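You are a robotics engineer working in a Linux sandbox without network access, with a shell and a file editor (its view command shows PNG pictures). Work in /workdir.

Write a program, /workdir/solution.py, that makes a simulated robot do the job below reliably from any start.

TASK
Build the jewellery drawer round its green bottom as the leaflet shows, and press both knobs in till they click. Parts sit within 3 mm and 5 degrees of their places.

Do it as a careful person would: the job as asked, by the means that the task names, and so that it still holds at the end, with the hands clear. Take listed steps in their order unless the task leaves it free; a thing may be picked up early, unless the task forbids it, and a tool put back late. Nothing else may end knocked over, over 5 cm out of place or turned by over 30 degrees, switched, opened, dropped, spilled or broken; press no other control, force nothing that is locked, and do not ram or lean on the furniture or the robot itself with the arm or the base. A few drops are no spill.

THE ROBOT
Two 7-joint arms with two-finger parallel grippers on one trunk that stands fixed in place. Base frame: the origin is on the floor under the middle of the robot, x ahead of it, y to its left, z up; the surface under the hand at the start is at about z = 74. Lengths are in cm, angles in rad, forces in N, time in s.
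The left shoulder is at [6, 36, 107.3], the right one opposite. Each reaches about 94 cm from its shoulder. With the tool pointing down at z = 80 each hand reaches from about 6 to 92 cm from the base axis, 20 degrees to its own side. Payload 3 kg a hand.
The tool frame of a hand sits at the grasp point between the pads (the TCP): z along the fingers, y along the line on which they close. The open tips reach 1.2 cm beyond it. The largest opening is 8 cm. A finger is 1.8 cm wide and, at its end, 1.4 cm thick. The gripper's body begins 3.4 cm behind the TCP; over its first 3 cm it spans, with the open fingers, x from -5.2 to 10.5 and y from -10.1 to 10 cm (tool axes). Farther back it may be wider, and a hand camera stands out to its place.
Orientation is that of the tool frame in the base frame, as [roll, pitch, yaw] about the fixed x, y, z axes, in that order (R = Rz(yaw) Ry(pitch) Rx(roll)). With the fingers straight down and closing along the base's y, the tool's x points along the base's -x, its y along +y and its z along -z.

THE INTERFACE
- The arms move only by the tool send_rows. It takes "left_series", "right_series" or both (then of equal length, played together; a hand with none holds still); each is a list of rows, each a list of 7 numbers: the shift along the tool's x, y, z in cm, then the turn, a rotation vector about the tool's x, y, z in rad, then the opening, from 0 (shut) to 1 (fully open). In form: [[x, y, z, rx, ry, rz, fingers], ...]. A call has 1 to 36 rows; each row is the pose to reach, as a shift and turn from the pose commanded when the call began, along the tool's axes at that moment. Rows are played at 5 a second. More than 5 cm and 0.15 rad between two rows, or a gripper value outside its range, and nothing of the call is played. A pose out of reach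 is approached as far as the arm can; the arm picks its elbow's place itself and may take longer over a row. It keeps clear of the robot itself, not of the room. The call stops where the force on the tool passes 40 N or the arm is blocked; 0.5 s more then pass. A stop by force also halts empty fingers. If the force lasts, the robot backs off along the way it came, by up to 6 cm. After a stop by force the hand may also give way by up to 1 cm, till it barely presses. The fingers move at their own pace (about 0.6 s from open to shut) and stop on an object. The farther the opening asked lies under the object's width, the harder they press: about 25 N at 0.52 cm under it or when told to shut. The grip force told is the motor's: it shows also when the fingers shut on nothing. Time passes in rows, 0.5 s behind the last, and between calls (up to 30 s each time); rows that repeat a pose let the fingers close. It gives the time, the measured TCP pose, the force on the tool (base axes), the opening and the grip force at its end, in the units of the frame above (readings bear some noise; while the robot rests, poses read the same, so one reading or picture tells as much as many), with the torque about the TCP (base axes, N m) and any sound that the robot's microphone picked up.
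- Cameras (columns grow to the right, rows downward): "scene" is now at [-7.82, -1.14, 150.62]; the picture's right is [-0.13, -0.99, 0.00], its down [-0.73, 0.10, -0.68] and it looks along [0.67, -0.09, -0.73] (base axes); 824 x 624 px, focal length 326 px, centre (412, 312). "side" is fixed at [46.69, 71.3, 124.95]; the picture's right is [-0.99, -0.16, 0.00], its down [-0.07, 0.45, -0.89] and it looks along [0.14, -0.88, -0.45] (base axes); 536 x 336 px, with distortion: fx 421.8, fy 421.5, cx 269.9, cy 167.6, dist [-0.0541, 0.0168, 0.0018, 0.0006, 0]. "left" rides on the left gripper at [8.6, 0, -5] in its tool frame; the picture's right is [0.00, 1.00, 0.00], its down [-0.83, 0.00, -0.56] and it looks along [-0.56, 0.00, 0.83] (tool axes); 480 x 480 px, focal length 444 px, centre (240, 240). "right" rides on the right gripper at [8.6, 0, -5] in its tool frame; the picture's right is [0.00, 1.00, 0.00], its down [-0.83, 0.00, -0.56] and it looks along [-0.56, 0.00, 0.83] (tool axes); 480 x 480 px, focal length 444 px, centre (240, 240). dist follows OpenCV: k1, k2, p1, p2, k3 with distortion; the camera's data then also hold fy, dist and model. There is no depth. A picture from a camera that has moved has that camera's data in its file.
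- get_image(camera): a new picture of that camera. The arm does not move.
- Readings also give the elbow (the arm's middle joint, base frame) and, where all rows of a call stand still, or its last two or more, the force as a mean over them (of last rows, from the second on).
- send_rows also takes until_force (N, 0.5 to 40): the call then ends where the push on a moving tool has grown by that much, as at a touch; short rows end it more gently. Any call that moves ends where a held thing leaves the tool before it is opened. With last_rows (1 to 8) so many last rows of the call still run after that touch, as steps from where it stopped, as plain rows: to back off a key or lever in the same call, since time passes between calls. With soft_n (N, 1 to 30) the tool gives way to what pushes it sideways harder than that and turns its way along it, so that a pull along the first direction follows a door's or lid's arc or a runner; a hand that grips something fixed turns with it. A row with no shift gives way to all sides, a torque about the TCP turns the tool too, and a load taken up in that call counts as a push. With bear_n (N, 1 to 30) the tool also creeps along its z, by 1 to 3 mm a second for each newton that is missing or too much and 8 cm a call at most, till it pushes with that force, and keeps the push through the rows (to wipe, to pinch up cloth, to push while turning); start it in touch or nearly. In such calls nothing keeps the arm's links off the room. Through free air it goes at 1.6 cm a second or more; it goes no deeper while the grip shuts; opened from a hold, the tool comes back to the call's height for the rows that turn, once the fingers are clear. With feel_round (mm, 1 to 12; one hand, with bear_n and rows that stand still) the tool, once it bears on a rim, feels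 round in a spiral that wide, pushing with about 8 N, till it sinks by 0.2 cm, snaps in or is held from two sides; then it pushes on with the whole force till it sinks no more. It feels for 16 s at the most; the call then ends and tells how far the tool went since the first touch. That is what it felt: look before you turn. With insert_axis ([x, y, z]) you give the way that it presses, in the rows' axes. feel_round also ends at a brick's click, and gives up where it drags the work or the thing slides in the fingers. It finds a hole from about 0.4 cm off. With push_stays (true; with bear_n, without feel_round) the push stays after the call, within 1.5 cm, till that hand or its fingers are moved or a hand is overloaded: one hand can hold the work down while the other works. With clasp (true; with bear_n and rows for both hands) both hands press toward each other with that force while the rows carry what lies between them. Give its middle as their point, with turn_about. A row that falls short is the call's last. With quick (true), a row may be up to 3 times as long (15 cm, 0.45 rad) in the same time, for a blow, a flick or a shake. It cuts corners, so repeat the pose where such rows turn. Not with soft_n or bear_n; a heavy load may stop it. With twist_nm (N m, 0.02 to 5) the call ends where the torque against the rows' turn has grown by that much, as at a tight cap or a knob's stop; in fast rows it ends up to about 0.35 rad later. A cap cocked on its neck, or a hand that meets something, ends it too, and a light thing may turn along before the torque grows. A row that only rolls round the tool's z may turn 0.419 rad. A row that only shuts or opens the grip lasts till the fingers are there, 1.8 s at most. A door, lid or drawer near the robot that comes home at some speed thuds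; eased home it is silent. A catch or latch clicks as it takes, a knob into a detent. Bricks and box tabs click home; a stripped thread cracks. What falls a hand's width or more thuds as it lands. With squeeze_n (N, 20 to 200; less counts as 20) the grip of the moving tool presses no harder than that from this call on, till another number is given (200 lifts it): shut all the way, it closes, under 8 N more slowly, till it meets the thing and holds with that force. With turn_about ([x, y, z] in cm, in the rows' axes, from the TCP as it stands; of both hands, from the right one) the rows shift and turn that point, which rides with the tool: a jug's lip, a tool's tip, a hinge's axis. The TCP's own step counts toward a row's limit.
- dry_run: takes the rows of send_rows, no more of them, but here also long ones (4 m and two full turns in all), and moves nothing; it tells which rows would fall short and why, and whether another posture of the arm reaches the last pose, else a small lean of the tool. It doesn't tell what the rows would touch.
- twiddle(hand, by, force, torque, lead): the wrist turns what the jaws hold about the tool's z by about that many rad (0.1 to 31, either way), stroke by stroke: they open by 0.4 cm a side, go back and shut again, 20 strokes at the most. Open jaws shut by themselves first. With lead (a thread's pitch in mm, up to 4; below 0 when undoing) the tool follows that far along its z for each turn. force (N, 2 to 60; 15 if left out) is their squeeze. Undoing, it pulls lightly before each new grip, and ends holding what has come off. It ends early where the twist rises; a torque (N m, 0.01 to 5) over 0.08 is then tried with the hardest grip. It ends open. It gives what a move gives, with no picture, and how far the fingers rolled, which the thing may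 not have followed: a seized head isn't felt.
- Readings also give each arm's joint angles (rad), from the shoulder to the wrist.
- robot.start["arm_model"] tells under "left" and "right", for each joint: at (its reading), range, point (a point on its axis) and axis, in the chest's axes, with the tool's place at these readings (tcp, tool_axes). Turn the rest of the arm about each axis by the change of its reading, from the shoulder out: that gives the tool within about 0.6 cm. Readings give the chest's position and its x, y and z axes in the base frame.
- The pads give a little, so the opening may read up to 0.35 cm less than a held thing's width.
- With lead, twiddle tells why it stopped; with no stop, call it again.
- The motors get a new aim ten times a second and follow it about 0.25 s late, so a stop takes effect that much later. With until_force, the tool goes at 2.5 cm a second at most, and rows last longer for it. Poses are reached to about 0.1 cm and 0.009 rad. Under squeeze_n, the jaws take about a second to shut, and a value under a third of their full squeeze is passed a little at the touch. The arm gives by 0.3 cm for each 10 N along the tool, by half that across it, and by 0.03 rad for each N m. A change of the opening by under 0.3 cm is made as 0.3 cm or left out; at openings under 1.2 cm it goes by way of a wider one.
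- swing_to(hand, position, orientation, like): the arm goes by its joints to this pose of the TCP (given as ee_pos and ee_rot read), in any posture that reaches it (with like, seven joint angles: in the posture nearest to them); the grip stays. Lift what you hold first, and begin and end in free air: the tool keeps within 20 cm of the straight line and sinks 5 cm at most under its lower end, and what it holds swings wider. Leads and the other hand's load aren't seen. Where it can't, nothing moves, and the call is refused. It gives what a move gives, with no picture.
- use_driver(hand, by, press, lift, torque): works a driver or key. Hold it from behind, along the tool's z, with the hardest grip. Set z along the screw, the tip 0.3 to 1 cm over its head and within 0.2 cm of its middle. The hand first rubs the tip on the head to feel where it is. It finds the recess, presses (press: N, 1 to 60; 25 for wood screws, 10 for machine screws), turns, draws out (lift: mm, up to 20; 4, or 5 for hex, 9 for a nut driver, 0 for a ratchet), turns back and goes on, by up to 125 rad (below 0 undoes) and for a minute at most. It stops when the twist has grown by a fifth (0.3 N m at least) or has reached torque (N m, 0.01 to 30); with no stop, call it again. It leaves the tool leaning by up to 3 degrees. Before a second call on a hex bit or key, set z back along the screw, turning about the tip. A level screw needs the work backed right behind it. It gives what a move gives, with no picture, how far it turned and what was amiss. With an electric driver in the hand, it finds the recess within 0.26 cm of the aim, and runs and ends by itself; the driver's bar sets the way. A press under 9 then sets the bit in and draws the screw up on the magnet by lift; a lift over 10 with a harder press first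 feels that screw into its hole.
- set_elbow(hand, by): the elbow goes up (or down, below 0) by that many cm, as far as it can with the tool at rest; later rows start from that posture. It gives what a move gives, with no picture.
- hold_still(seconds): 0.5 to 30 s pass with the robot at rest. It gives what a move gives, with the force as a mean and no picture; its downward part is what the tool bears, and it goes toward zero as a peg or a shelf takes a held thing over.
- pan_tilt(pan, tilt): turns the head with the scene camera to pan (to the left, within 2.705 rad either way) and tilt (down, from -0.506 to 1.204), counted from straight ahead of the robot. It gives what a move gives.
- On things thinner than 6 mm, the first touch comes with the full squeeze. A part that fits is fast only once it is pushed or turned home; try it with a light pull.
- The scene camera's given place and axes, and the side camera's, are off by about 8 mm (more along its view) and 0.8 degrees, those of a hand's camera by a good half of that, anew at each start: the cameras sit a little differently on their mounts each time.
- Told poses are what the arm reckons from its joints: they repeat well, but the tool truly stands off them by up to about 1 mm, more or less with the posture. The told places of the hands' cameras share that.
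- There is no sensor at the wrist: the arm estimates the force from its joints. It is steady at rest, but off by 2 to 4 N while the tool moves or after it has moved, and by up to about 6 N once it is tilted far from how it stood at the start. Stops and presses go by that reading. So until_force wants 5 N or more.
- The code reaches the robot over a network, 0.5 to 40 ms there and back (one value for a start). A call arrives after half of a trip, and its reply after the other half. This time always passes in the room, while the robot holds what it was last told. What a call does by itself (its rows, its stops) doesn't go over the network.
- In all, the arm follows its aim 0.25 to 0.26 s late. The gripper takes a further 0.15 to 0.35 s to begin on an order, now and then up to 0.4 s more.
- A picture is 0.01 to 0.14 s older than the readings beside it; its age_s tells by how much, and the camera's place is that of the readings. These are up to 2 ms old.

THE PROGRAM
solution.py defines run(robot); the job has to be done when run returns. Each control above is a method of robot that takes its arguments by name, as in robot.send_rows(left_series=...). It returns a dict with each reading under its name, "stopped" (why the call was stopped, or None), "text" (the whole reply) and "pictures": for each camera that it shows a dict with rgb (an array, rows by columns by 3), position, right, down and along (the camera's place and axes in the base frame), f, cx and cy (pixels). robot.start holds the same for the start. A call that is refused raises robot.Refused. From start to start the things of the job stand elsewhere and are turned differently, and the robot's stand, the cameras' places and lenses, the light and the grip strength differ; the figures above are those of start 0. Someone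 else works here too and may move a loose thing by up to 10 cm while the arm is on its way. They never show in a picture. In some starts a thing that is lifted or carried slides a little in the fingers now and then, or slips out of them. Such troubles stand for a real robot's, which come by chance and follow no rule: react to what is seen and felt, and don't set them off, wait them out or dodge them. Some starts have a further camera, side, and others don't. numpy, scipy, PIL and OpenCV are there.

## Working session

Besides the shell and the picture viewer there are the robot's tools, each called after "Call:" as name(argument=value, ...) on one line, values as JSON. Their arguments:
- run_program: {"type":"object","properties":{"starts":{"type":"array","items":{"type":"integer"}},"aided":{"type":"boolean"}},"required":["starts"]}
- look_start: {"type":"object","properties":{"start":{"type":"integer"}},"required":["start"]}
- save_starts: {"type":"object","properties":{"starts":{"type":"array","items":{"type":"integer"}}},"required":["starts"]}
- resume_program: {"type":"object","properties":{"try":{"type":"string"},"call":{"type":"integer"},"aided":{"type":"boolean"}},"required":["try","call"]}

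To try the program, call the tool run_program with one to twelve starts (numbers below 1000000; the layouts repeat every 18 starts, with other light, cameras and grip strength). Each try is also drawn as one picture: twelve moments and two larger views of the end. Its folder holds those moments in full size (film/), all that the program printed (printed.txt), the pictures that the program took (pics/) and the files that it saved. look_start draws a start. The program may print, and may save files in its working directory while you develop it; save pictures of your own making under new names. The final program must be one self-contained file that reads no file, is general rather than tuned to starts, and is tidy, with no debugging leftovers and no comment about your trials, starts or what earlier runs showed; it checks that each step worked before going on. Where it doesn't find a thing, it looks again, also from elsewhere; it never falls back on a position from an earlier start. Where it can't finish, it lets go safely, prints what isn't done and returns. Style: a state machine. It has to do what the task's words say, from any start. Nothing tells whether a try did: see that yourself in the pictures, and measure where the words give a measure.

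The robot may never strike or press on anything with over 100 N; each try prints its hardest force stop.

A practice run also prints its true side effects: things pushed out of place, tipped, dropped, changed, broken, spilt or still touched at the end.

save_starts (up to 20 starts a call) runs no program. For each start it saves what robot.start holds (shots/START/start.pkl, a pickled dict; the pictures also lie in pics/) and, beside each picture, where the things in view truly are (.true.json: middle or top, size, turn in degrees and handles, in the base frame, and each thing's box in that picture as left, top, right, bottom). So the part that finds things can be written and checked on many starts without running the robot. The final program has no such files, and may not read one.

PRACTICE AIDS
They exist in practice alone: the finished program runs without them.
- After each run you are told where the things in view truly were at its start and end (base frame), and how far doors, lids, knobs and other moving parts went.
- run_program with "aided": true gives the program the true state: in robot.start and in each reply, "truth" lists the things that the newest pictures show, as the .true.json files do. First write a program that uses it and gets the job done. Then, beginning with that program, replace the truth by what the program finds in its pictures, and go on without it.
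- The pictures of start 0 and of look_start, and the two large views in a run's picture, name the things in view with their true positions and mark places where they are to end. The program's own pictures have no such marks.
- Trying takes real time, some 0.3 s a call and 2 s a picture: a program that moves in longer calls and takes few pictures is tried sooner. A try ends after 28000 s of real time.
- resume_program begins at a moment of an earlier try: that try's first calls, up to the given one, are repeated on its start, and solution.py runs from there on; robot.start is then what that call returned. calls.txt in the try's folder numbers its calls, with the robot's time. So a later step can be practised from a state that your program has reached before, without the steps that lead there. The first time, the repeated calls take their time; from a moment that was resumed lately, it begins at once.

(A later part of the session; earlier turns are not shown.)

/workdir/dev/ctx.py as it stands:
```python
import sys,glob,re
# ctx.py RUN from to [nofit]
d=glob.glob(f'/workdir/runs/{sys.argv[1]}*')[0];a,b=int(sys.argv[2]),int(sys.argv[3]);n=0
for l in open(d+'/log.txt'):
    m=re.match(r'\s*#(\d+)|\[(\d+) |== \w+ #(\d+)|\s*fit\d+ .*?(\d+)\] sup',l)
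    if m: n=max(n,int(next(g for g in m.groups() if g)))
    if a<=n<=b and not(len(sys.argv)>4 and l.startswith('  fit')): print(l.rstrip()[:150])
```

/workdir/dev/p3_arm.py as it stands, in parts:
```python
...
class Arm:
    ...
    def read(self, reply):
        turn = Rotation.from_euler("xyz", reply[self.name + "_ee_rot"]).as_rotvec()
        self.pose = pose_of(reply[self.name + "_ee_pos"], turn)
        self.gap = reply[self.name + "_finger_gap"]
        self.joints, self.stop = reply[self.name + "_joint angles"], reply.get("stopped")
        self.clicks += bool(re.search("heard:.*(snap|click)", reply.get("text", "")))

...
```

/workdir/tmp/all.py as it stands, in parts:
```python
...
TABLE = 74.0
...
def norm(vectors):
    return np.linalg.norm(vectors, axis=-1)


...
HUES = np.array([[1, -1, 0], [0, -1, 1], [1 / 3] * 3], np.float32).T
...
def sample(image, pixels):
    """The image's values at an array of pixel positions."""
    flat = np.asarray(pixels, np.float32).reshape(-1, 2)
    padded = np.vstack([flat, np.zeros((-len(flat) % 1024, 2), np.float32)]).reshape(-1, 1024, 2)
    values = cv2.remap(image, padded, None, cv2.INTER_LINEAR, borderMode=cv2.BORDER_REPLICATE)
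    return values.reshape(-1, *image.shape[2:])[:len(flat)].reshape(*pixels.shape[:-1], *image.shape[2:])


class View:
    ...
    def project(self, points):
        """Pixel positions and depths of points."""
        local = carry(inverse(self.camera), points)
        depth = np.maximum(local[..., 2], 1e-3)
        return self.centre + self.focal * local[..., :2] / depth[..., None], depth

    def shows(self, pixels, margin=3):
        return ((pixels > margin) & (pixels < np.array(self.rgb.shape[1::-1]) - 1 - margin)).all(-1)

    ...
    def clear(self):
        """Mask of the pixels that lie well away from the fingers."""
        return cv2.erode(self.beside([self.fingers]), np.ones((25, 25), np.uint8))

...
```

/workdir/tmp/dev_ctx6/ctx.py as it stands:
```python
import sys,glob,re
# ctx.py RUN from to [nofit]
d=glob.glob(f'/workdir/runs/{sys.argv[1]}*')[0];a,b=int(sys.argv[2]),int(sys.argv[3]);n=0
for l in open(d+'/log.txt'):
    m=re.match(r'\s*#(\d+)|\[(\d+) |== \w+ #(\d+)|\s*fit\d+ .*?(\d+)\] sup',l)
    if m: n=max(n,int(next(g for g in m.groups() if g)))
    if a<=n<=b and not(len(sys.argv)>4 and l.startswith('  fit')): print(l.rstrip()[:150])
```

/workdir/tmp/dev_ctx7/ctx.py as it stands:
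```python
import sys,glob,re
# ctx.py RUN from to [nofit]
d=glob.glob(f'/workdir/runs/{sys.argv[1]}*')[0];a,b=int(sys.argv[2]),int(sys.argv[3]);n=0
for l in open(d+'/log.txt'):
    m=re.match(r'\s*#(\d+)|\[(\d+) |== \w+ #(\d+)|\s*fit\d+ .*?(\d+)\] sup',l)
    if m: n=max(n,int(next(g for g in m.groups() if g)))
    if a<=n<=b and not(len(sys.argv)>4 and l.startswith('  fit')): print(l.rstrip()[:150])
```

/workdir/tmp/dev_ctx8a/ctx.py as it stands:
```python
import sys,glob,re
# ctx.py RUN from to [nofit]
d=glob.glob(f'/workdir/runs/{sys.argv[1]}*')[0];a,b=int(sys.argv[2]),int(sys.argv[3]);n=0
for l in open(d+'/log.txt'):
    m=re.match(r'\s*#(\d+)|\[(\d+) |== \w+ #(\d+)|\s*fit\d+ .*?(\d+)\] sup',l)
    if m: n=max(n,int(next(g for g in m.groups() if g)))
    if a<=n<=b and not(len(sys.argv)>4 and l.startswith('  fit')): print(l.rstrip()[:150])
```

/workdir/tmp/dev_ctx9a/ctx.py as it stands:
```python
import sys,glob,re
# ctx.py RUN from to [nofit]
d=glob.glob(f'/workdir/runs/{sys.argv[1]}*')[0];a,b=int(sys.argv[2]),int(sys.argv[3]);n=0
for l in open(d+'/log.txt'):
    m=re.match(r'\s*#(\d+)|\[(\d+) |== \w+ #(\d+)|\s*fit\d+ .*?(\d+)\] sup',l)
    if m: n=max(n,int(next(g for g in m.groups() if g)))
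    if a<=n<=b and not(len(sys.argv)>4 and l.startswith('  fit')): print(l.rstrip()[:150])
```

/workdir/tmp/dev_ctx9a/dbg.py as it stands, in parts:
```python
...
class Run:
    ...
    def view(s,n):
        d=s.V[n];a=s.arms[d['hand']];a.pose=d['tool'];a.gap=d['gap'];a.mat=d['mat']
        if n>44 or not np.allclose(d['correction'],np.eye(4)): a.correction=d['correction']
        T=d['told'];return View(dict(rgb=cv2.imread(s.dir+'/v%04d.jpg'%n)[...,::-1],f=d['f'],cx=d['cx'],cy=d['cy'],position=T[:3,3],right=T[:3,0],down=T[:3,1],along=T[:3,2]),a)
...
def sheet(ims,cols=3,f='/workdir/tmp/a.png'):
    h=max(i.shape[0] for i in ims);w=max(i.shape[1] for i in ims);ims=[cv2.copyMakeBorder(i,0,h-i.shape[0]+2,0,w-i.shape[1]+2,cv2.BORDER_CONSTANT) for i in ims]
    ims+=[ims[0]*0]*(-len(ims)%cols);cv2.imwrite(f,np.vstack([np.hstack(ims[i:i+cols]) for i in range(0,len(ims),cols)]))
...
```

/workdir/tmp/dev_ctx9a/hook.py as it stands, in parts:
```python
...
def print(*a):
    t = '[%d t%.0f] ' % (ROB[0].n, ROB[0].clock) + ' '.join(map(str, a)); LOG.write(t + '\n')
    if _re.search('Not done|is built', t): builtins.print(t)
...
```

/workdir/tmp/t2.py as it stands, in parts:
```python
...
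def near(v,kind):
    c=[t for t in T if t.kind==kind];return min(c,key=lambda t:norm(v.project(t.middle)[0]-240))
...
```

View /workdir/tmp/a.png

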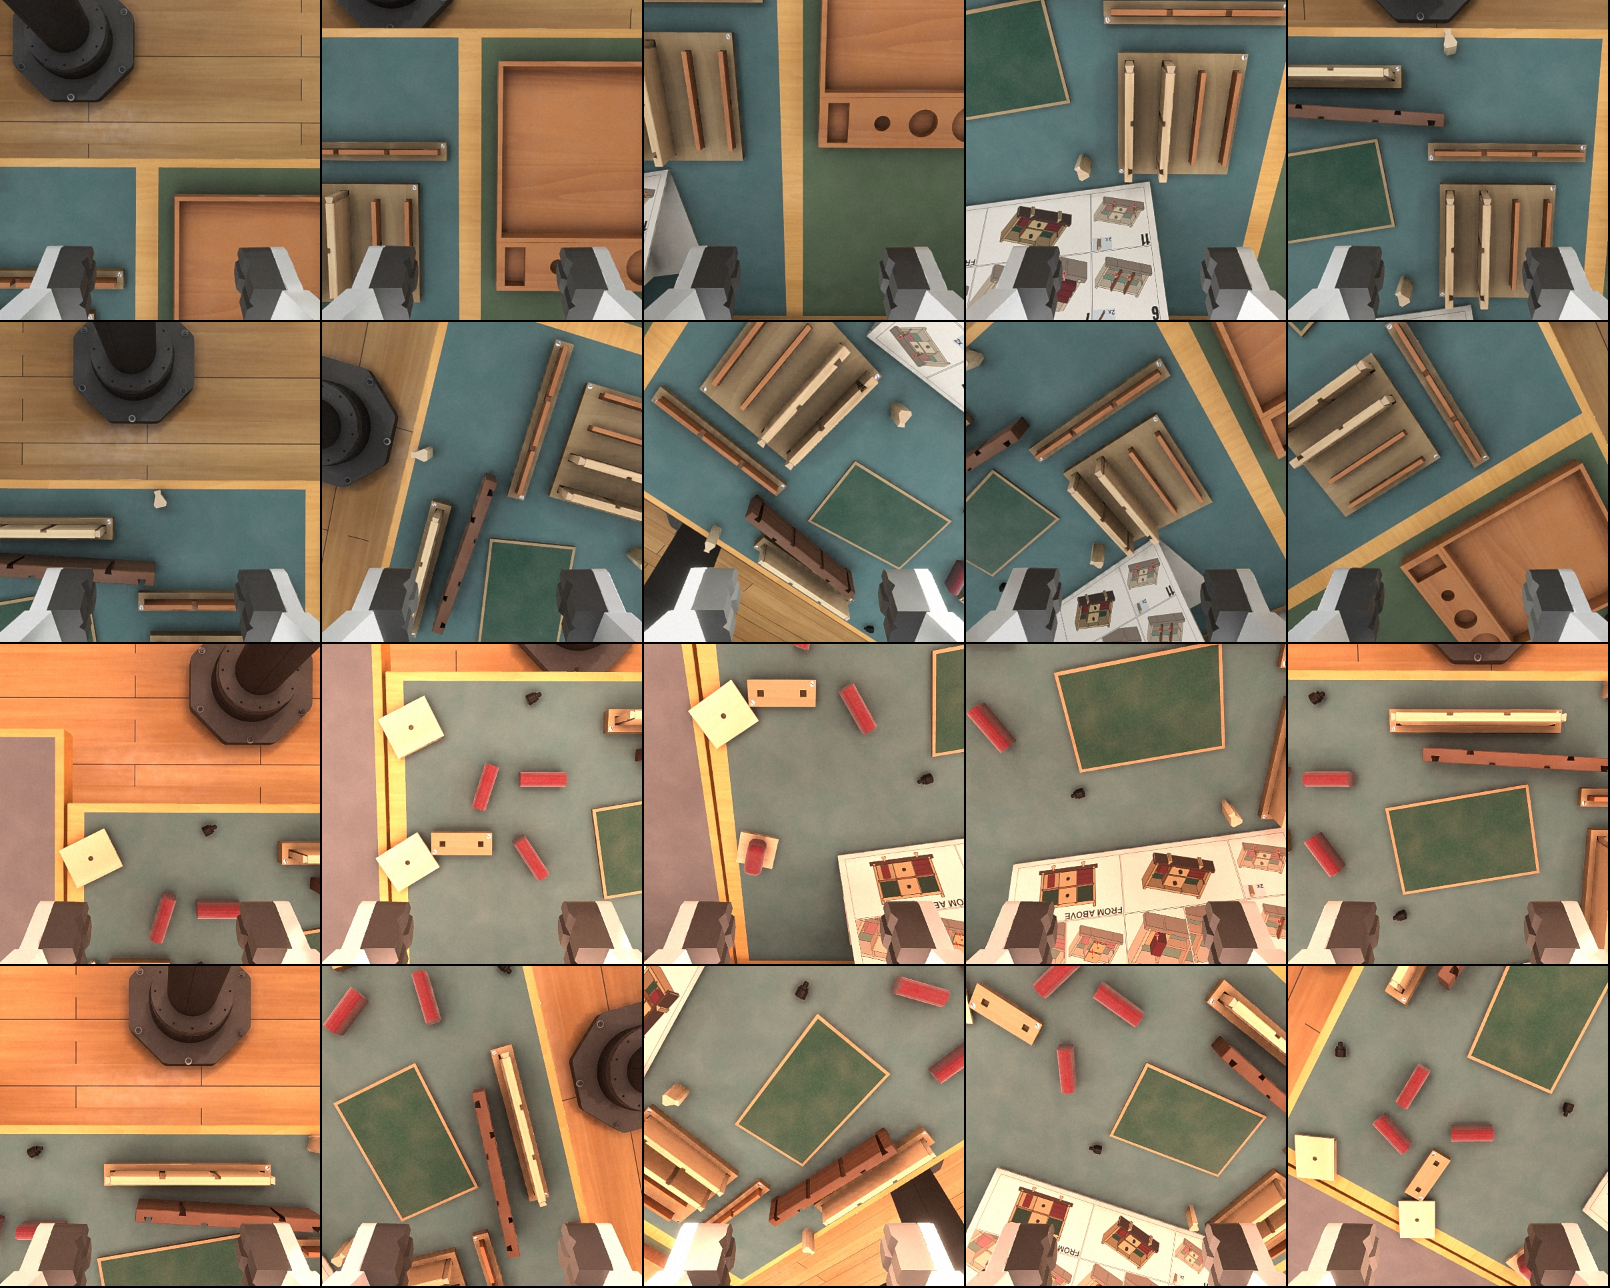

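```bash
cd /workdir; export OMP_NUM_THREADS=1 OPENBLAS_NUM_THREADS=1; ls shots | tr '\n' ' '; grep -n "mat" dev/p3_arm.py; cat dev/off.py | head -30; cat > tmp/q96b.py <<'E'
exec(open('/workdir/dev/dbg.py').read())
import os
for d in sorted(glob.glob('/workdir/runs/02[1-7]_*')):
    if not os.path.exists(d+'/debug.pkl'): continue
    try: R=Run(os.path.basename(d))
    except Exception as e: continue
    ks=sorted(R.V)
    if len(ks)<20: continue
    out=[]
    for h in ('left','right'):
        C=[]
        for n in ks[:20]:
            if R.V[n]['hand']!=h: continue
            v=R.view(n)
            g=np.mgrid[50:80:1.,-25:25:1.].reshape(2,-1).T;P=np.c_[g,np.full(len(g),TABLE)]
            px,dp=v.project(P);ok=v.shows(px)&(dp>1);px=px[ok];ok=v.clear[px[:,1].astype(int),px[:,0].astype(int)]>0
            if ok.sum(): C.append(np.log(sample(v.smooth,px[ok])+4))
        C=np.vstack(C);H=C@HUES/np.float32([0.04,0.03,0.2]);t=cKDTree(H);cnt=t.query_ball_point(H,1,return_length=True);k=cnt.argmax();near=norm(H-H[k])<2
        m=np.median(C[near],0)
        out.append(f"{h} {(m@HUES).round(2)} rgb {(np.exp(m)-4).round()} share {near.mean():.2f}")
    print(os.path.basename(d),*out,flush=True)
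E
python3 tmp/q96b.py
```

```text
0 1 10 11 12 13 14 15 16 17 2 3 4 5 6 7 8 9 76:        self.mat = np.log([87, 116, 117])
100:        rotation = Rotation.from_matrix((pose @ DOWN)[:3, :3])
184:        angles = Rotation.from_matrix(self.rest[:3, :3]).as_euler("xyz")
222:    return pose_of(picture["position"], Rotation.from_matrix(axes).as_rotvec())
import sys,pickle,glob,time,json
import numpy as np,cv2
sys.path.insert(0,'/workdir/dev')
from mont import mont
import layouts
src=''.join(open(f).read() for f in sorted(glob.glob('/workdir/dev/p[0-9]*.py')))
exec(compile(src,'all','exec'))
open('/workdir/tmp/all.py','w').write(src)
np.set_printoptions(precision=3,suppress=True,linewidth=160)
class FA:
    def __init__(s,n): s.name=n;s.correction=np.eye(4);s.mat=np.log([87,116,117])
def mkview(d,arm):
    t=d['tool']
    if isinstance(t,tuple): T=np.eye(4);T[:3,:3]=t[1];T[:3,3]=t[0];t=T
    arm.pose=t;arm.gap=d.get('gap',8);return View(d,arm)
def survey(s,cal=True):
    f=glob.glob(f'/workdir/runs/*_start{s}/survey.pkl')[0]
    arms={n:FA(n) for n in('left','right')}
    V=[mkview(d,arms[d['hand']]) for d in pickle.load(open(f,'rb'))]
    if cal:
        c=f'/workdir/tmp/cal{s}.pkl'
        try:
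            for n,m in pickle.load(open(c,'rb')).items(): arms[n].correction=m
        except FileNotFoundError:
            for a in arms.values(): calibrate(a,[v for v in V if v.arm is a])
            pickle.dump({n:a.correction for n,a in arms.items()},open(c,'wb'))
    return V,arms
STARTS=[0,19,20,22,24,25,28,29,31,33]
def truth(s):
    K={'lined drawer bottom':'bottom','drawer face':'face','drawer end':'end','ring roll':'roll','watch pillow':'pillow','small cover':'cover','drawer pull':'pull'}
021_start38 left [-0.27 -0.02  4.61] rgb [ 80. 106. 104.] share 0.51 right [-0.29 -0.01  4.63] rgb [ 81. 110. 108.] share 0.57
021_start40 left [-0.3  -0.01  4.76] rgb [ 92. 125. 124.] share 0.49 right [-0.32  0.01  4.58] rgb [ 75. 104. 105.] share 0.65
021_start41 left [-0.25 -0.03  4.65] rgb [ 85. 111. 108.] share 0.43 right [-0.31 -0.01  4.55] rgb [ 73. 101. 100.] share 0.55
021_start43 left [-0.3   0.06  4.7 ] rgb [ 84. 115. 122.] share 0.39 right [-0.29  0.04  4.79] rgb [ 94. 127. 132.] share 0.46
021_start45 left [-0.29  0.04  4.65] rgb [ 81. 110. 114.] share 0.40 right [-0.3   0.03  4.65] rgb [ 81. 111. 114.] share 0.40
021_start46 left [-0.26  0.02  4.58] rgb [ 77. 102. 104.] share 0.54 right [-0.29  0.01  4.67] rgb [ 84. 113. 115.] share 0.67
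021_start47 left [-0.36  0.06  4.7 ] rgb [ 81. 117. 124.] share 0.45 right [-0.29  0.02  4.62] rgb [ 79. 107. 109.] share 0.64
021_start48 left [-0.27 -0.04  4.84] rgb [103. 136. 130.] share 0.52 right [-0.27 -0.04  4.55] rgb [ 77. 101.  97.] share 0.66Traceback (most recent call last):
  File "/workdir/tmp/q96b.py", line 18, in <module>
    C=np.vstack(C);H=C@HUES/np.float32([0.04,0.03,0.2]);t=cKDTree(H);cnt=t.query_ball_point(H,1,return_length=True);k=cnt.argmax();near=norm(H-H[k])<2
    return _nx.concatenate(arrs, 0, dtype=dtype, casting=casting)
           ~~~~~~~~~~~~~~~^^^^^^^^^^^^^^^^^^^^^^^^^^^^^^^^^^^^^^^
ValueError: need at least one array to concatenate
```

```bash
cd /workdir; export OMP_NUM_THREADS=1 OPENBLAS_NUM_THREADS=1; sed -i 's/        C=np.vstack(C);/        if not C: continue\n        C=np.vstack(C);/' tmp/q96b.py; python3 tmp/q96b.py | cut -c1-150 | tail -52
```

```text
021_start41 left [-0.25 -0.03  4.65] rgb [ 85. 111. 108.] share 0.43 right [-0.31 -0.01  4.55] rgb [ 73. 101. 100.] share 0.55
021_start43 left [-0.3   0.06  4.7 ] rgb [ 84. 115. 122.] share 0.39 right [-0.29  0.04  4.79] rgb [ 94. 127. 132.] share 0.46
021_start45 left [-0.29  0.04  4.65] rgb [ 81. 110. 114.] share 0.40 right [-0.3   0.03  4.65] rgb [ 81. 111. 114.] share 0.40
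021_start46 left [-0.26  0.02  4.58] rgb [ 77. 102. 104.] share 0.54 right [-0.29  0.01  4.67] rgb [ 84. 113. 115.] share 0.67
021_start47 left [-0.36  0.06  4.7 ] rgb [ 81. 117. 124.] share 0.45 right [-0.29  0.02  4.62] rgb [ 79. 107. 109.] share 0.64
021_start48 left [-0.27 -0.04  4.84] rgb [103. 136. 130.] share 0.52 right [-0.27 -0.04  4.55] rgb [ 77. 101.  97.] share 0.66
022_start45 right [-0.28  0.02  4.59] rgb [ 77. 104. 106.] share 0.17
023_start49 left [-0.27  0.03  4.58] rgb [ 77. 102. 105.] share 0.46 right [-0.34  0.07  4.61] rgb [ 74. 106. 113.] share 0.50
023_start50 left [-0.31  0.    4.81] rgb [ 95. 132. 132.] share 0.42 right [-0.3 -0.   4.6] rgb [ 77. 106. 105.] share 0.53
023_start51 left [-0.31  0.01  4.62] rgb [ 78. 108. 109.] share 0.44 right [-0.27 -0.01  4.69] rgb [ 87. 116. 114.] share 0.49
023_start52 left [-0.29  0.01  4.66] rgb [ 84. 113. 113.] share 0.44 right [-0.29  0.03  4.66] rgb [ 82. 112. 115.] share 0.55
023_start53 left [-0.29  0.02  4.77] rgb [ 92. 125. 128.] share 0.52 right [-0.3   0.01  4.71] rgb [ 87. 118. 120.] share 0.62
023_start54 left [-0.31  0.01  4.76] rgb [ 90. 125. 126.] share 0.57 right [-0.31  0.    4.75] rgb [ 89. 124. 124.] share 0.50
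023_start55 left [-0.32  0.03  4.64] rgb [ 79. 110. 114.] share 0.60 right [-0.31  0.03  4.58] rgb [ 74. 103. 106.] share 0.62
023_start57 left [-0.31  0.04  4.98] rgb [113. 155. 161.] share 0.38 right [-0.26 -0.01  4.75] rgb [ 94. 123. 122.] share 0.58
023_start60 left [-0.33  0.07  4.68] rgb [ 81. 114. 123.] share 0.43 right [-0.23  0.02  4.58] rgb [ 79. 101. 103.] share 0.52
023_start62 left [-0.31  0.01  4.84] rgb [ 99. 136. 137.] share 0.45 right [-0.31  0.01  4.89] rgb [103. 143. 145.] share 0.56
025_start56 left [-0.34  0.    4.73] rgb [ 87. 123. 124.] share 0.46 right [-0.32  0.02  4.66] rgb [ 81. 113. 115.] share 0.54
025_start58 left [-0.33  0.07  4.62] rgb [ 76. 107. 114.] share 0.49 right [-0.28  0.04  4.55] rgb [ 73.  98. 103.] share 0.64
025_start59 left [-0.35  0.06  4.59] rgb [ 72. 105. 111.] share 0.43 right [-0.31  0.03  4.61] rgb [ 77. 107. 110.] share 0.57
025_start61 left [-0.32  0.07  4.61] rgb [ 76. 105. 113.] share 0.40 right [-0.33  0.05  4.6 ] rgb [ 75. 105. 111.] share 0.46
025_start63 left [-0.31  0.01  4.53] rgb [ 72.  99. 100.] share 0.40 right [-0.31  0.01  4.66] rgb [ 81. 113. 114.] share 0.40
025_start64 left [-0.27  0.01  4.69] rgb [ 86. 114. 116.] share 0.54 right [-0.32  0.04  4.66] rgb [ 80. 112. 116.] share 0.66
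025_start65 left [-0.32  0.03  4.86] rgb [ 99. 138. 142.] share 0.47 right [-0.32  0.03  4.86] rgb [ 99. 138. 142.] share 0.65
025_start66 left [-0.28  0.01  4.73] rgb [ 90. 120. 122.] share 0.50 right [-0.25  0.02  4.82] rgb [101. 130. 133.] share 0.66
025_start67 left [-0.25  0.03  4.64] rgb [ 83. 108. 111.] share 0.45 right [-0.28  0.05  4.57] rgb [ 75. 101. 106.] share 0.51
025_start68 left [-0.26 -0.03  4.64] rgb [ 84. 109. 106.] share 0.39 right [-0.29 -0.01  4.64] rgb [ 82. 111. 110.] share 0.52
025_start70 left [-0.33  0.07  4.74] rgb [ 86. 121. 130.] share 0.45 right [-0.31  0.04  4.69] rgb [ 84. 116. 121.] share 0.54
026_start69 left [-0.24 -0.02  4.63] rgb [ 84. 108. 106.] share 0.44 right [-0.25 -0.02  4.56] rgb [ 77. 100.  98.] share 0.50
026_start71 left [-0.28 -0.04  4.7 ] rgb [ 89. 119. 114.] share 0.50 right [-0.3  -0.01  4.68] rgb [ 85. 116. 115.] share 0.61
026_start72 left [-0.27  0.01  4.77] rgb [ 94. 125. 125.] share 0.54 right [-0.26  0.02  4.67] rgb [ 85. 111. 114.] share 0.49
026_start73 left [-0.23  0.    4.62] rgb [ 83. 106. 106.] share 0.58 right [-0.25 -0.03  4.53] rgb [76. 98. 95.] share 0.61
026_start74 left [-0.25 -0.    4.5 ] rgb [72. 94. 93.] share 0.50 right [-0.29  0.04  4.67] rgb [ 83. 111. 116.] share 0.57
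026_start75 left [-0.29  0.    4.92] rgb [109. 146. 146.] share 0.36 right [-0.26 -0.01  4.76] rgb [ 94. 124. 123.] share 0.57
026_start76 left [-0.27 -0.    4.81] rgb [ 99. 130. 129.] share 0.47 right [-0.27 -0.01  4.77] rgb [ 95. 126. 124.] share 0.64
026_start77 left [-0.3   0.01  4.74] rgb [ 90. 122. 124.] share 0.43 right [-0.28  0.01  4.86] rgb [102. 137. 138.] share 0.56
026_start78 left [-0.26  0.06  4.76] rgb [ 93. 121. 129.] share 0.41 right [-0.3   0.04  4.63] rgb [ 79. 108. 112.] share 0.53
026_start79 left [-0.24  0.01  4.56] rgb [ 77.  99. 100.] share 0.39 right [-0.3   0.04  4.7 ] rgb [ 85. 116. 121.] share 0.46
026_start80 left [-0.31  0.03  4.69] rgb [ 83. 115. 119.] share 0.44 right [-0.28  0.02  4.34] rgb [59. 80. 81.] share 0.56
026_start81 left [-0.3   0.01  4.7 ] rgb [ 86. 117. 119.] share 0.39 right [-0.28 -0.01  4.86] rgb [104. 139. 137.] share 0.41
027_start82 left [-0.27  0.01  4.77] rgb [ 94. 125. 126.] share 0.54 right [-0.25  0.01  4.79] rgb [ 98. 126. 128.] share 0.67
027_start83 left [-0.25 -0.02  4.63] rgb [ 84. 109. 106.] share 0.45 right [-0.25 -0.02  4.74] rgb [ 94. 121. 118.] share 0.65
027_start84 left [-0.24 -0.03  4.62] rgb [ 83. 107. 103.] share 0.51 right [-0.27 -0.03  4.61] rgb [ 81. 106. 103.] share 0.66
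027_start85 left [-0.31  0.02  4.73] rgb [ 88. 121. 123.] share 0.45 right [-0.26 -0.    4.61] rgb [ 80. 105. 105.] share 0.51
027_start86 left [-0.29  0.05  4.59] rgb [ 75. 103. 108.] share 0.42 right [-0.26  0.05  4.67] rgb [ 84. 111. 117.] share 0.54
027_start87 left [-0.25 -0.01  4.69] rgb [ 89. 116. 114.] share 0.44 right [-0.32  0.01  4.45] rgb [65. 91. 92.] share 0.49
027_start88 left [-0.25 -0.04  4.54] rgb [76. 99. 95.] share 0.45 right [-0.25 -0.03  4.6 ] rgb [ 81. 105. 102.] share 0.52
027_start89 left [-0.32  0.04  4.69] rgb [ 83. 116. 120.] share 0.52 right [-0.25 -0.02  4.57] rgb [ 79. 102. 100.] share 0.61
027_start90 left [-0.3   0.01  4.91] rgb [106. 145. 147.] share 0.55 right [-0.29  0.    4.81] rgb [ 97. 131. 131.] share 0.50
027_start92 left [-0.31  0.06  4.76] rgb [ 90. 123. 131.] share 0.50 right [-0.3   0.05  4.71] rgb [ 86. 117. 124.] share 0.56
027_start96 left [-0.26 -0.    4.64] rgb [ 83. 109. 108.] share 0.42 right [ 0.02 -0.15  4.92] rgb [142. 139. 120.] share 0.52
027_start98 left [-0.29  0.01  4.66] rgb [ 83. 112. 113.] share 0.46 right [-0.29  0.05  4.61] rgb [ 77. 105. 110.] share 0.57
```

Call:
save_starts(starts=[5000,5001,5002,5003,5004,5005,5006,5007,5008,5009,5010,5011,5012,5013,5014,5015,5016,5017,5018,5019])

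```text
shots/5000: start.pkl, pics/000_scene.true.json, pics/000_right.true.json, pics/000_left.true.json, pics/000_side.true.json
shots/5001: start.pkl, pics/000_scene.true.json, pics/000_right.true.json, pics/000_left.true.json, pics/000_side.true.json
shots/5002: start.pkl, pics/000_scene.true.json, pics/000_right.true.json, pics/000_left.true.json, pics/000_side.true.json
shots/5003: start.pkl, pics/000_scene.true.json, pics/000_right.true.json, pics/000_left.true.json, pics/000_side.true.json
shots/5004: start.pkl, pics/000_scene.true.json, pics/000_right.true.json, pics/000_left.true.json, pics/000_side.true.json
shots/5005: start.pkl, pics/000_scene.true.json, pics/000_right.true.json, pics/000_left.true.json, pics/000_side.true.json
shots/5006: start.pkl, pics/000_scene.true.json, pics/000_right.true.json, pics/000_left.true.json, pics/000_side.true.json
shots/5007: start.pkl, pics/000_scene.true.json, pics/000_right.true.json, pics/000_left.true.json, pics/000_side.true.json
shots/5008: start.pkl, pics/000_scene.true.json, pics/000_right.true.json, pics/000_left.true.json, pics/000_side.true.json
shots/5009: start.pkl, pics/000_scene.true.json, pics/000_right.true.json, pics/000_left.true.json, pics/000_side.true.json
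shots/5010: start.pkl, pics/000_scene.true.json, pics/000_right.true.json, pics/000_left.true.json, pics/000_side.true.json
shots/5011: start.pkl, pics/000_scene.true.json, pics/000_right.true.json, pics/000_left.true.json, pics/000_side.true.json
shots/5012: start.pkl, pics/000_scene.true.json, pics/000_right.true.json, pics/000_left.true.json, pics/000_side.true.json
shots/5013: start.pkl, pics/000_scene.true.json, pics/000_right.true.json, pics/000_left.true.json, pics/000_side.true.json
shots/5014: start.pkl, pics/000_scene.true.json, pics/000_right.true.json, pics/000_left.true.json, pics/000_side.true.json
shots/5015: start.pkl, pics/000_scene.true.json, pics/000_right.true.json, pics/000_left.true.json, pics/000_side.true.json
shots/5016: start.pkl, pics/000_scene.true.json, pics/000_right.true.json, pics/000_left.true.json, pics/000_side.true.json
shots/5017: start.pkl, pics/000_scene.true.json, pics/000_right.true.json, pics/000_left.true.json, pics/000_side.true.json
shots/5018: start.pkl, pics/000_scene.true.json, pics/000_right.true.json, pics/000_left.true.json, pics/000_side.true.json
shots/5019: start.pkl, pics/000_scene.true.json, pics/000_right.true.json, pics/000_left.true.json, pics/000_side.true.json
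```

```bash
cd /workdir; ls shots/5000 shots/5000/pics; python3 dev/ctx.py 027_start90 660 770 nofit | cut -c1-170 | head -130
```

```text
shots/5000:
pics
start.pkl

shots/5000/pics:
000_left.json
000_left.png
000_left.true.json
000_right.json
000_right.png
000_right.true.json
000_scene.json
000_scene.png
000_scene.true.json
000_side.json
000_side.png
000_side.true.json
  #660 t871 r n2  p[ 68.35 -11.01  81.73] F[-0. -0. -0.] gap6.50
== lower #660
  #661 t873 r n6 until=7 p[ 68.34 -11.1   80.88] F[-0.  2.  1.] gap6.50
  #662 t875 r n6 until=7 p[ 68.49 -11.12  80.02] F[-1. -0.  1.] gap6.50
  #663 t876 r n6 until=7 p[ 68.58 -11.1   79.17] F[-2.  1.  2.] gap6.50
== let_go #664
  #665 t878 r n6  p[ 68.59 -11.1   79.17] F[-3.  2.  2.] gap7.10
  #666 t880 r n5  p[ 68.59 -11.07  81.65] F[-0.  2. -1.] gap7.10
== check #666
  #669 t881 r n2  p[ 68.59 -11.12  84.13] F[-2.  1. -1.] gap7.10
  #670 t883 r n9  p[ 68.33 -12.87  94.88] F[-2. -3. -0.] gap7.98
  #672 t886 r n12  p[ 63.7  -12.69  94.93] F[ 0. -1.  1.] gap7.98
  FLAW back cover: off [-0.06  0.03 -0.  ] turned -0.002 support 0.65 free 0.65 rise 0.09 proud None
== plan #673
== pick #674 ('knob', 'right', None, 'lean 0.85', 'width 1.3 open 2.7', '')
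  #675 t889 r n9  p[ 52.89 -29.3   84.12] F[1. 4. 2.] gap7.98
  #676 t891 r n4  p[ 52.86 -29.29  81.87] F[-1.  3.  2.] gap7.98
  #678 t893 r n8  p[ 52.02 -33.66  78.06] F[0. 3. 0.] gap2.76
  #680 t894 r n3  p[ 51.88 -34.4   77.37] F[1. 2. 2.] gap2.76
  #681 t896 r n9 until=8 p[ 51.56 -36.03  75.92] F[-1.  2. -0.] gap2.76
  #682 t899 r n6 squee=60 p[ 51.56 -36.02  75.92] F[-1.  2.  0.] gap1.22
  #684 t900 r n4  p[ 51.55 -36.    77.17] F[ 1.  2. -1.] gap1.22
== approach #684
  #685 t902 r n5  p[ 51.51 -36.05  83.26] F[0. 2. 1.] gap1.22
  #686 t905 r n15  p[ 66.13 -44.06  83.3 ] F[-2.  3.  1.] gap1.22
  #687 t906 r n3  p[ 66.12 -44.05  82.64] F[1. 3. 2.] gap1.22
== align #688
  #689 t909 r n8  p[ 66.12 -44.01  78.54] F[1. 0. 2.] gap1.22
  #691 t910 r n2  p[ 66.04 -44.02  78.01] F[1. 0. 2.] gap1.22
== lower #691
  #692 t911 r n6 until=7 p[ 66.11 -44.    77.14] F[-0.  0.  3.] gap1.22
== back_out #692
[692 t911] the knob is caught 0.60 cm over its seat
  #693 t912 r n3  p[ 66.12 -44.02  77.95] F[ 2. -0.  1.] gap1.22
== align #693
  #694 t914 r n3  p[ 66.13 -44.01  78.56] F[1. 0. 1.] gap1.22
  #696 t915 r n2  p[ 66.   -44.    78.03] F[1. 0. 2.] gap1.22
== lower #696
  #697 t916 r n6 until=7 p[ 66.05 -44.01  77.16] F[ 2. -1.  1.] gap1.22
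== back_out #697
[697 t916] the knob is caught 0.62 cm over its seat
  #698 t917 r n2  p[ 66.06 -44.01  77.9 ] F[ 1. -1.  1.] gap1.22
== align #698
  #699 t918 r n3  p[ 66.05 -44.16  78.51] F[1. 0. 1.] gap1.22
  #701 t919 r n2  p[ 66.12 -44.16  77.99] F[-1.  0.  3.] gap1.22
== lower #701
  #702 t921 r n6 until=7 p[ 66.18 -44.15  77.15] F[1. 0. 3.] gap1.22
== back_out #702
[702 t921] the knob is caught 0.60 cm over its seat
  #703 t922 r n3  p[ 66.14 -44.13  78.02] F[-0. -0. -1.] gap1.22
== align #703
  #704 t923 r n3  p[ 66.11 -43.85  78.54] F[-1. -1.  0.] gap1.22
  #706 t924 r n2  p[ 66.09 -43.88  77.99] F[ 1. -1.  2.] gap1.22
  #707 t925 r n2  p[ 65.98 -43.86  77.99] F[ 0. -0.  2.] gap1.22
  #708 t926 r n2  p[ 66.   -43.86  78.01] F[ 0. -0.  2.] gap1.22
== lower #708
  #709 t928 r n6 until=7 p[ 66.1  -43.94  77.21] F[-0.  1.  2.] gap1.22
== back_out #709
[709 t928] the knob is caught 0.66 cm over its seat
  #710 t929 r n2  p[ 66.1  -43.92  77.95] F[1. 1. 0.] gap1.22
== align #710
  #711 t930 r n3  p[ 66.2  -44.06  78.5 ] F[ 2.  0. -0.] gap1.22
  #713 t931 r n2  p[ 66.23 -44.08  77.99] F[ 3. -1.  2.] gap1.22
  #714 t932 r n2  p[ 66.23 -44.08  78.01] F[ 3. -1.  3.] gap1.22
  #715 t933 r n2  p[ 66.24 -43.94  78.01] F[ 3. -1.  2.] gap1.22
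  #716 t934 r n2  p[ 66.19 -44.06  77.97] F[ 2. -1.  1.] gap1.22
== lower #716
  #717 t935 r n6 until=7 p[ 66.15 -44.02  77.16] F[1. 1. 2.] gap1.22
== back_out #717
[717 t935] the knob is caught 0.62 cm over its seat
  #718 t936 r n2  p[ 66.14 -44.04  77.9 ] F[0. 1. 0.] gap1.22
== align #718
  #719 t938 r n3  p[ 65.86 -44.06  78.49] F[1. 1. 2.] gap1.22
  #721 t938 r n2  p[ 65.85 -44.03  77.99] F[0. 1. 2.] gap1.22
  #722 t939 r n2  p[ 65.93 -44.03  78.  ] F[0. 1. 2.] gap1.22
== lower #722
  #723 t941 r n6 until=7 p[ 65.97 -44.05  77.21] F[-0.  1.  3.] gap1.22
== back_out #723
[723 t941] the knob is caught 0.67 cm over its seat
  #724 t942 r n2  p[ 65.95 -44.    77.9 ] F[2. 1. 1.] gap1.22
[724 t942] back_out: the knob does not go in
== put_back #724
== set_down #724
  #726 t944 r n4  p[ 65.95 -44.02  83.25] F[ 0. -1.  2.] gap1.22
  #727 t947 r n15  p[ 51.52 -35.97  83.21] F[1. 1. 1.] gap1.22
  #728 t949 r n7  p[ 51.49 -35.99  78.27] F[0. 3. 3.] gap1.22
  #729 t952 r n13 until=6 p[ 51.58 -35.98  75.87] F[ 1. -0.  5.] gap1.22
== let_go #729
  #730 t954 r n6  p[ 51.58 -35.98  75.87] F[1. 0. 3.] gap2.24
  #731 t957 r n9  p[ 51.47 -35.98  80.93] F[-1.  3.  1.] gap2.24
  #734 t958 r n3  p[ 51.53 -35.92  84.13] F[-1.  3.  1.] gap2.24
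  #735 t959 r n5  p[ 52.2  -33.47  87.3 ] F[-2.  1. -0.] gap8.01
  #737 t962 r n8  p[ 51.32 -37.19  87.77] F[ 0.  2. -0.] gap8.01
== plan #738
== check #738
  #741 t964 r n11  p[66.27 -8.14 94.79] F[-0. -0. -2.] gap8.01
  #743 t967 r n8  p[ 64.15 -13.18  94.98] F[ 1.  2. -0.] gap8.01
== plan #744
== pick #745 ('knob', 'right', None, 'lean 0.85', 'width 1.3 open 2.7', '')
  #746 t969 r n7  p[ 52.93 -29.23  84.14] F[0. 4. 1.] gap8.01
  #747 t970 r n4  p[ 52.92 -29.24  81.92] F[1. 3. 3.] gap8.01
  #749 t972 r n8  p[ 52.1  -33.57  78.07] F[1. 3. 2.] gap2.70
  #751 t974 r n3  p[ 51.87 -34.31  77.4 ] F[2. 2. 1.] gap2.70
  #752 t976 r n9 until=8 p[ 51.66 -35.92  75.89] F[2. 2. 1.] gap2.70
  #753 t978 r n6 squee=60 p[ 51.65 -35.92  75.89] F[2. 2. 1.] gap1.22
  #755 t980 r n4  p[ 51.62 -35.93  77.1 ] F[ 1.  1. -2.] gap1.22
== approach #755
  #756 t981 r n5  p[ 51.59 -35.9   83.33] F[0. 1. 3.] gap1.22
  #757 t985 r n15  p[ 66.15 -44.01  83.34] F[2. 1. 2.] gap1.22
  #758 t986 r n3  p[ 66.13 -43.99  82.69] F[1. 1. 2.] gap1.22
== align #759
  #760 t988 r n8  p[ 66.14 -43.99  78.58] F[0. 1. 1.] gap1.22
  #762 t989 r n2  p[ 66.09 -43.97  78.05] F[1. 1. 2.] gap1.22
  #763 t990 r n2  p[ 66.08 -43.96  78.05] F[1. 1. 2.] gap1.22
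  #764 t991 r n2  p[ 66.08 -44.    78.06] F[2. 1. 1.] gap1.22
== lower #764
  #765 t993 r n6 until=7 p[ 66.04 -44.02  77.25] F[1. 0. 3.] gap1.22
== back_out #765
[765 t993] the knob is caught 0.63 cm over its seat
  #766 t994 r n2  p[ 66.01 -44.01  78.02] F[0. 0. 1.] gap1.22
== align #766
  #767 t995 r n3  p[ 66.03 -44.01  78.57] F[-0. -1.  2.] gap1.22
  #769 t996 r n2  p[ 66.03 -44.    78.12] F[ 1. -0.  2.] gap1.22
  #770 t997 r n2  p[ 66.12 -44.02  78.11] F[-0. -1.  2.] gap1.22
== lower #770
```

```bash
cd /workdir; cat dev/p3_arm.py; sed -n 686,694p runs/027_start90/calls.txt | cut -c1-400; grep -n -A8 "== lower #691" runs/027_start90/log.txt
```

```text
# ------------------------------------------------------------------------------------------- arms

class Load:
    """A thing in the fingers. pose is its pose in the tool frame; seen is the same as pictures have it."""

    PIVOT = (0, 0, 0.4)

    def __init__(self, thing, grip, origin, view, scene):
        self.thing, self.grip, self.origin, self.width = thing, grip, origin, view.arm.gap
        self.size = thing.shape.size.max()
        off = inverse(view.tool) @ thing.pose @ grip.tool
        thing.pose = view.tool @ pose_of(off[:3, 3] * [1, 0, 1], turn_of(off) * Y) @ inverse(grip.tool)
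        unmoved = thing.steady and grip.square
        lengthwise = 0.005 if unmoved and self.size > 10 else 0.08
        fit = Fit([thing], [view], freedom((lengthwise, 0.04, 0.05), (0.002, 0.003, 0.002), view.tool), scene)
        if unmoved:
            fit.ground()
        self.pose = self.first = self.seen = inverse(view.tool) @ thing.pose
        for _ in range(2):
            self.seen, fit = self.measure(view, scene, self.seen, 0.08, 0.08, 0.1 / self.size)
        self.support, self.count = fit.support, fit.count

    def measure(self, view, scene, start, sideways, down, swing):
        """Fits the thing with the freedom that it has: it can slide between the pads and swing about their middle."""
        probe = Thing(self.thing.kind, view.tool @ start)
        spread = freedom((sideways, 0.015, down), (0.002, swing, 0.002), view.tool)
        spread[:3] += np.cross(spread[3:].T, probe.middle - carry(view.tool, self.PIVOT)).T
        fit = Fit([probe], [view], spread, [other for other in scene if other is not self.thing])
        return inverse(view.tool) @ probe.pose, fit

    def watch(self, view, scene, drops=(0.6, 1.2)):
        """Follows the thing if it has slid, swung or dropped some way in the fingers; tells whether it has."""
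        still = self.measure(view, scene, self.seen, 0.02, 0.02, 0.003)[1]
        self.count = max(self.count, still.count)
        if still.support > 0.93 * self.support and still.weakest > 0.3:
            return False
        far = min(0.4, 0.08 * self.size)
        starts = [(0, 0, (0.25 * far, 0.75 * far, 0.15 / self.size), 0.04), (0, 0, (far, far, 0.05), 0.04)]
        if self.size > 3:
            starts += [(0, swing, (0.03, 0.03, 0.025), 0) for swing in np.linspace(-0.6, 0.6, 13)]
            starts += [(drop, swing, (0.2, 0.15, 0.035), 0.1)
                       for drop in drops for swing in np.linspace(-0.6, 0.6, 9)]
        options, present = [], still.support + 0.25 * (still.weakest + 1 - still.doubt)
        for drop, swing, spread, handicap in starts:
            seen, fit = self.measure(view, scene, nudged(self.seen, np.r_[drop * Z, swing * Y], self.PIVOT), *spread)
            if drop and fit.weakest > 0.25:
                seen, fit = self.measure(view, scene, seen, 0.1, 0.1, 0.3 / self.size)
            if fit.weakest > 0.25 and fit.count > 0.5 * self.count and fit.pixels_from(view.tool @ self.seen) > 6:
                options.append((fit.support + 0.5 * fit.weakest - present - handicap, seen))
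        gain, seen = max(options, key=lambda option: option[0], default=(0, None))
        if gain < 0.125:
            return False
        slide = norm(carry(seen, self.thing.shape.corners) - carry(self.seen, self.thing.shape.corners)).max()
        print(f"the {self.thing.kind} has moved {slide:.2f} cm in the fingers")
        self.pose, self.seen = seen @ inverse(self.seen) @ self.pose, seen
        return True


class Arm:
    """One arm with its gripper and its camera."""

    UPPER_ARM, FOREARM, WRIST_OFFSET, FLANGE = 32.66, 39.27, 8.8, 20.68
    ROLL_RANGE, LEAST_BEND = 2.65, -0.24

    def __init__(self, robot, name):
        self.robot, self.name = robot, name
        self.side = 1 if name == "left" else -1
        self.shoulder = np.array([6.0, 36.0 * self.side, 107.3])
        self.rest = shift(52, 50 * self.side, 106) @ DOWN
        self.clicks, self.load = 0, None
        self.read(robot.start)
        self.aim, self.opening = self.pose, min(self.gap, 8.0)
        self.mount = inverse(self.pose) @ told_pose(robot.start["pictures"][name])
        self.correction = np.eye(4)
        self.mat = np.log([87, 116, 117])

    def read(self, reply):
        turn = Rotation.from_euler("xyz", reply[self.name + "_ee_rot"]).as_rotvec()
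        self.pose = pose_of(reply[self.name + "_ee_pos"], turn)
        self.gap = reply[self.name + "_finger_gap"]
        self.joints, self.stop = reply[self.name + "_joint angles"], reply.get("stopped")
        self.clicks += bool(re.search("heard:.*(snap|click)", reply.get("text", "")))

    def look(self):
        return View(self.robot.get_image(camera=self.name)["pictures"][self.name], self)

    def hand(self):
        """The hand as an obstacle."""
        return Thing("hand", self.pose, Shape(make_fingers(self.gap) + PALM + WRIST))

    def aiming(self, target, distance, yaw=0.0, slant=0.0):
        """The tool pose at which the camera looks at a point, slanting ahead from straight down."""
        camera = (pose_of(target) @ spin(Z, yaw) @ spin(Y, np.pi - slant) @ spin(Z, np.pi / 2)
                  @ shift(z=-distance))
        return camera @ inverse(self.mount)

    def bearings(self, pose):
        """The tool's turn about the vertical, unwound to suit the wrist; its lean; the wrist's roll."""
        rotation = Rotation.from_matrix((pose @ DOWN)[:3, :3])
        _, _, z, w = rotation.as_quat()
        wrist = carry(pose, [0, 0, -self.FLANGE]) - self.shoulder
        middle = np.arctan2(wrist[1], wrist[0]) - self.side * np.pi / 4
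        roll = wrap(2 * np.arctan2(z, w) - middle)
        lean = (Rotation.from_rotvec(-(middle + roll) * Z) * rotation).as_rotvec()
        return middle + roll, lean, roll

    def slack(self, pose):
        """How far within the arm's reach a pose lies; below zero it is out of reach."""
        wrist = carry(inverse(pose), self.shoulder) + [0, 0, self.FLANGE]
        out = norm(wrist[:2]) - self.WRIST_OFFSET
        stretch, roll = np.hypot(out, wrist[2]), self.bearings(pose)[2]
        forearm = (self.FOREARM ** 2 + stretch ** 2 - self.UPPER_ARM ** 2) / (2 * self.FOREARM * stretch)
        bend = np.arctan2(wrist[2], out) + np.arcsin(np.clip(forearm, -1, 1))
        return min(self.UPPER_ARM + self.FOREARM - 1.23 - stretch, stretch - 26,
                   20 * (self.ROLL_RANGE - abs(roll)), 15 * (bend - self.LEAST_BEND))

    def between(self, start, goal, stride=4.0, turn=0.12):
        """Evenly spaced poses after start up to goal."""
        (yaw0, lean0, _), (yaw1, lean1, _) = self.bearings(start), self.bearings(goal)
        if apart(start, goal)[1] < 0.3:
            yaw1 = yaw0 + wrap(yaw1 - yaw0)
        way = goal[:3, 3] - start[:3, 3]
        angle = np.hypot(yaw1 - yaw0, norm(lean1 - lean0))
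        count = int(np.ceil(max(norm(way) / stride, angle / turn, 1) - 1e-6))
        return [pose_of(start[:3, 3] + t * way, (yaw0 + t * (yaw1 - yaw0)) * Z)
                @ pose_of(turn=lean0 + t * (lean1 - lean0)) @ DOWN
                for t in np.arange(1, count + 1) / count]

    def rows(self, poses):
        """The rows that lead through poses, with the turns kept continuous past half a turn."""
        rows, last = [], np.zeros(3)
        for step in inverse(self.aim) @ poses:
            turn = turn_of(step)
            last = min(turn, turn - 2 * np.pi * unit(turn), key=lambda option: norm(option - last))
            rows.append([*step[:3, 3], *last, self.opening / 8])
        return {self.name + "_series": np.array(rows).tolist()}

    def reaches(self, other, *goals):
        """Whether the robot's dry run gets to the goals in turn, once the other arm is out of the way."""
        away = [other.aim] if other.load else other.between(other.aim, other.rest, 25, 0.6)
        poses, keys = [self.aim] * len(away), set()
        for goal in goals:
            poses += self.between(poses[-1], goal, 25, 0.6)
            keys.add(len(poses))
        try:
            reply = self.robot.dry_run(**self.rows(poses), **other.rows(away + away[-1:] * (len(poses) - len(away))))
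        except self.robot.Refused:
            return True
        short = re.search(self.name + r" hand would fall short: row ([\d, ]+)", reply["text"])
        return not short or not keys & set(map(int, re.findall(r"\d+", short[1])))

    def play(self, poses, **options):
        """Runs through the poses; tells whether the arm got to the last without a stop."""
        for first in range(0, len(poses), 36):
            chunk = poses[first:first + 36]
            reply = self.robot.send_rows(**self.rows(chunk), **options)
            self.read(reply)
            short = "out of reach" in reply["text"]
            self.aim = self.pose if self.stop or short else chunk[-1]
            if self.load and (self.gap < 0.5 * self.load.width or "left the tool" in (self.stop or "")):
                load, self.load = self.load, None
                load.thing.pose = self.pose @ load.pose
                raise Lost(load.thing, "has slipped out of the fingers")
            distance, angle = apart(self.pose, chunk[-1])
            if self.stop or (short and (distance > 0.3 or angle > 0.03)):
                return False
        return True

    def move(self, *goals, stride=4.0, dwell=1, **options):
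        poses, start = [], self.aim
        for goal in goals:
            poses += self.between(start, goal, stride, min(0.12, 0.05 * stride + 0.01))
            start = goal
        return self.play(poses + [start] * dwell, **options)

    def go(self, *goals, **options):
        """A move through free air, which must not be cut short."""
        if not self.move(*goals, **options):
            raise Trouble(f"the {self.name} arm did not get there: {self.stop or 'out of reach'}")

    def untwist(self):
        """Swings the arm into its plain posture, at its place of rest."""
        angles = Rotation.from_matrix(self.rest[:3, :3]).as_euler("xyz")
        plain = [0.3 * self.side, -0.1, 0.0, 2.3, 0.0, 1.0, 0.3 * self.side]
        self.read(self.robot.swing_to(hand=self.name, position=self.rest[:3, 3].tolist(),
                                      orientation=angles.tolist(), like=plain))
        self.aim = self.pose if self.stop else self.rest

    def feel(self, *goals, force=7, stride=0.2):
        """A slow move that ends at a touch; tells whether there was one."""
        return not self.move(*goals, stride=stride, until_force=force)

    def press(self, force):
        """Pushes down with a force and eases off; it aims a little inward, since the loaded arm gives outward."""
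        inward = unit((self.shoulder - self.pose[:3, 3]) * [1, 1, 0])
        if not self.feel(pose_of(2.4 * (0.15 * inward - Z)) @ self.aim, force=force, stride=0.1):
            self.move(self.pose)

    def trim(self):
        """Lets the next move make up for half of the present error, other than in height."""
        error = self.pose @ inverse(self.aim)
        step = np.r_[(self.pose[:3, 3] - self.aim[:3, 3]) * [1, 1, 0], turn_of(error)]
        self.aim = nudged(self.aim, 0.55 * step, self.aim[:3, 3])

    def settle(self, goal, points, within=0.045):
        """Goes to a pose and corrects till the points (tool frame) are level with their places."""
        self.go(goal, stride=0.6)
        for _ in range(4):
            if norm((carry(self.pose, points) - carry(goal, points))[:, :2]).max() < within:
                break
            self.trim()
            self.go(goal)

    def grip(self, opening, **options):
        self.load, self.opening = None, float(np.clip(opening, 0, 8))
        self.play([self.aim] * 6, **options)


def told_pose(picture):
    axes = np.array([picture["right"], picture["down"], picture["along"]]).T
    return pose_of(picture["position"], Rotation.from_matrix(axes).as_rotvec())
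686 905.3 s send_rows
687 906.4 s send_rows
688 906.4 s get_image
689 908.6 s send_rows
690 908.6 s get_image
691 909.6 s send_rows
692 911.3 s send_rows
693 912.5 s send_rows
694 913.6 s send_rows
1366:== lower #691 
1367-  #692 t911 r n6 until=7 p[ 66.11 -44.    77.14] F[-0.  0.  3.] gap1.22  
1368-== back_out #692 
1369-[692 t911] the knob is caught 0.60 cm over its seat
1370-  #693 t912 r n3  p[ 66.12 -44.02  77.95] F[ 2. -0.  1.] gap1.22  
1371-== align #693 
1372-  #694 t914 r n3  p[ 66.13 -44.01  78.56] F[1. 0. 1.] gap1.22  
1373-  fit799 knob [695] sup 0.67/0.38 n 82 [-0.01  0.03  0.02] [0.001 0.    0.001]
1374-  fit800 knob [695] sup 0.74/0.41 n 79 [-0.05  0.01 -0.01] [-0.024  0.044  0.   ]
```

```bash
cd /workdir; export OMP_NUM_THREADS=1 OPENBLAS_NUM_THREADS=1; cat > tmp/c1.py <<'E'
import cv2,numpy as np,glob,sys
exec(open('/workdir/dev/dbg.py').read())
ims=[]
for s in sys.argv[1:]:
    for c in ('left','right'):
        i=cv2.resize(cv2.imread(f'/workdir/shots/{s}/pics/000_{c}.png'),(160,160),interpolation=cv2.INTER_AREA);cv2.putText(i,s+c[0],(2,12),0,0.4,(255,255,255));ims.append(i)
sheet(ims,10)
E
python3 tmp/c1.py $(seq 5000 5019)
```

```text
(no output)
```

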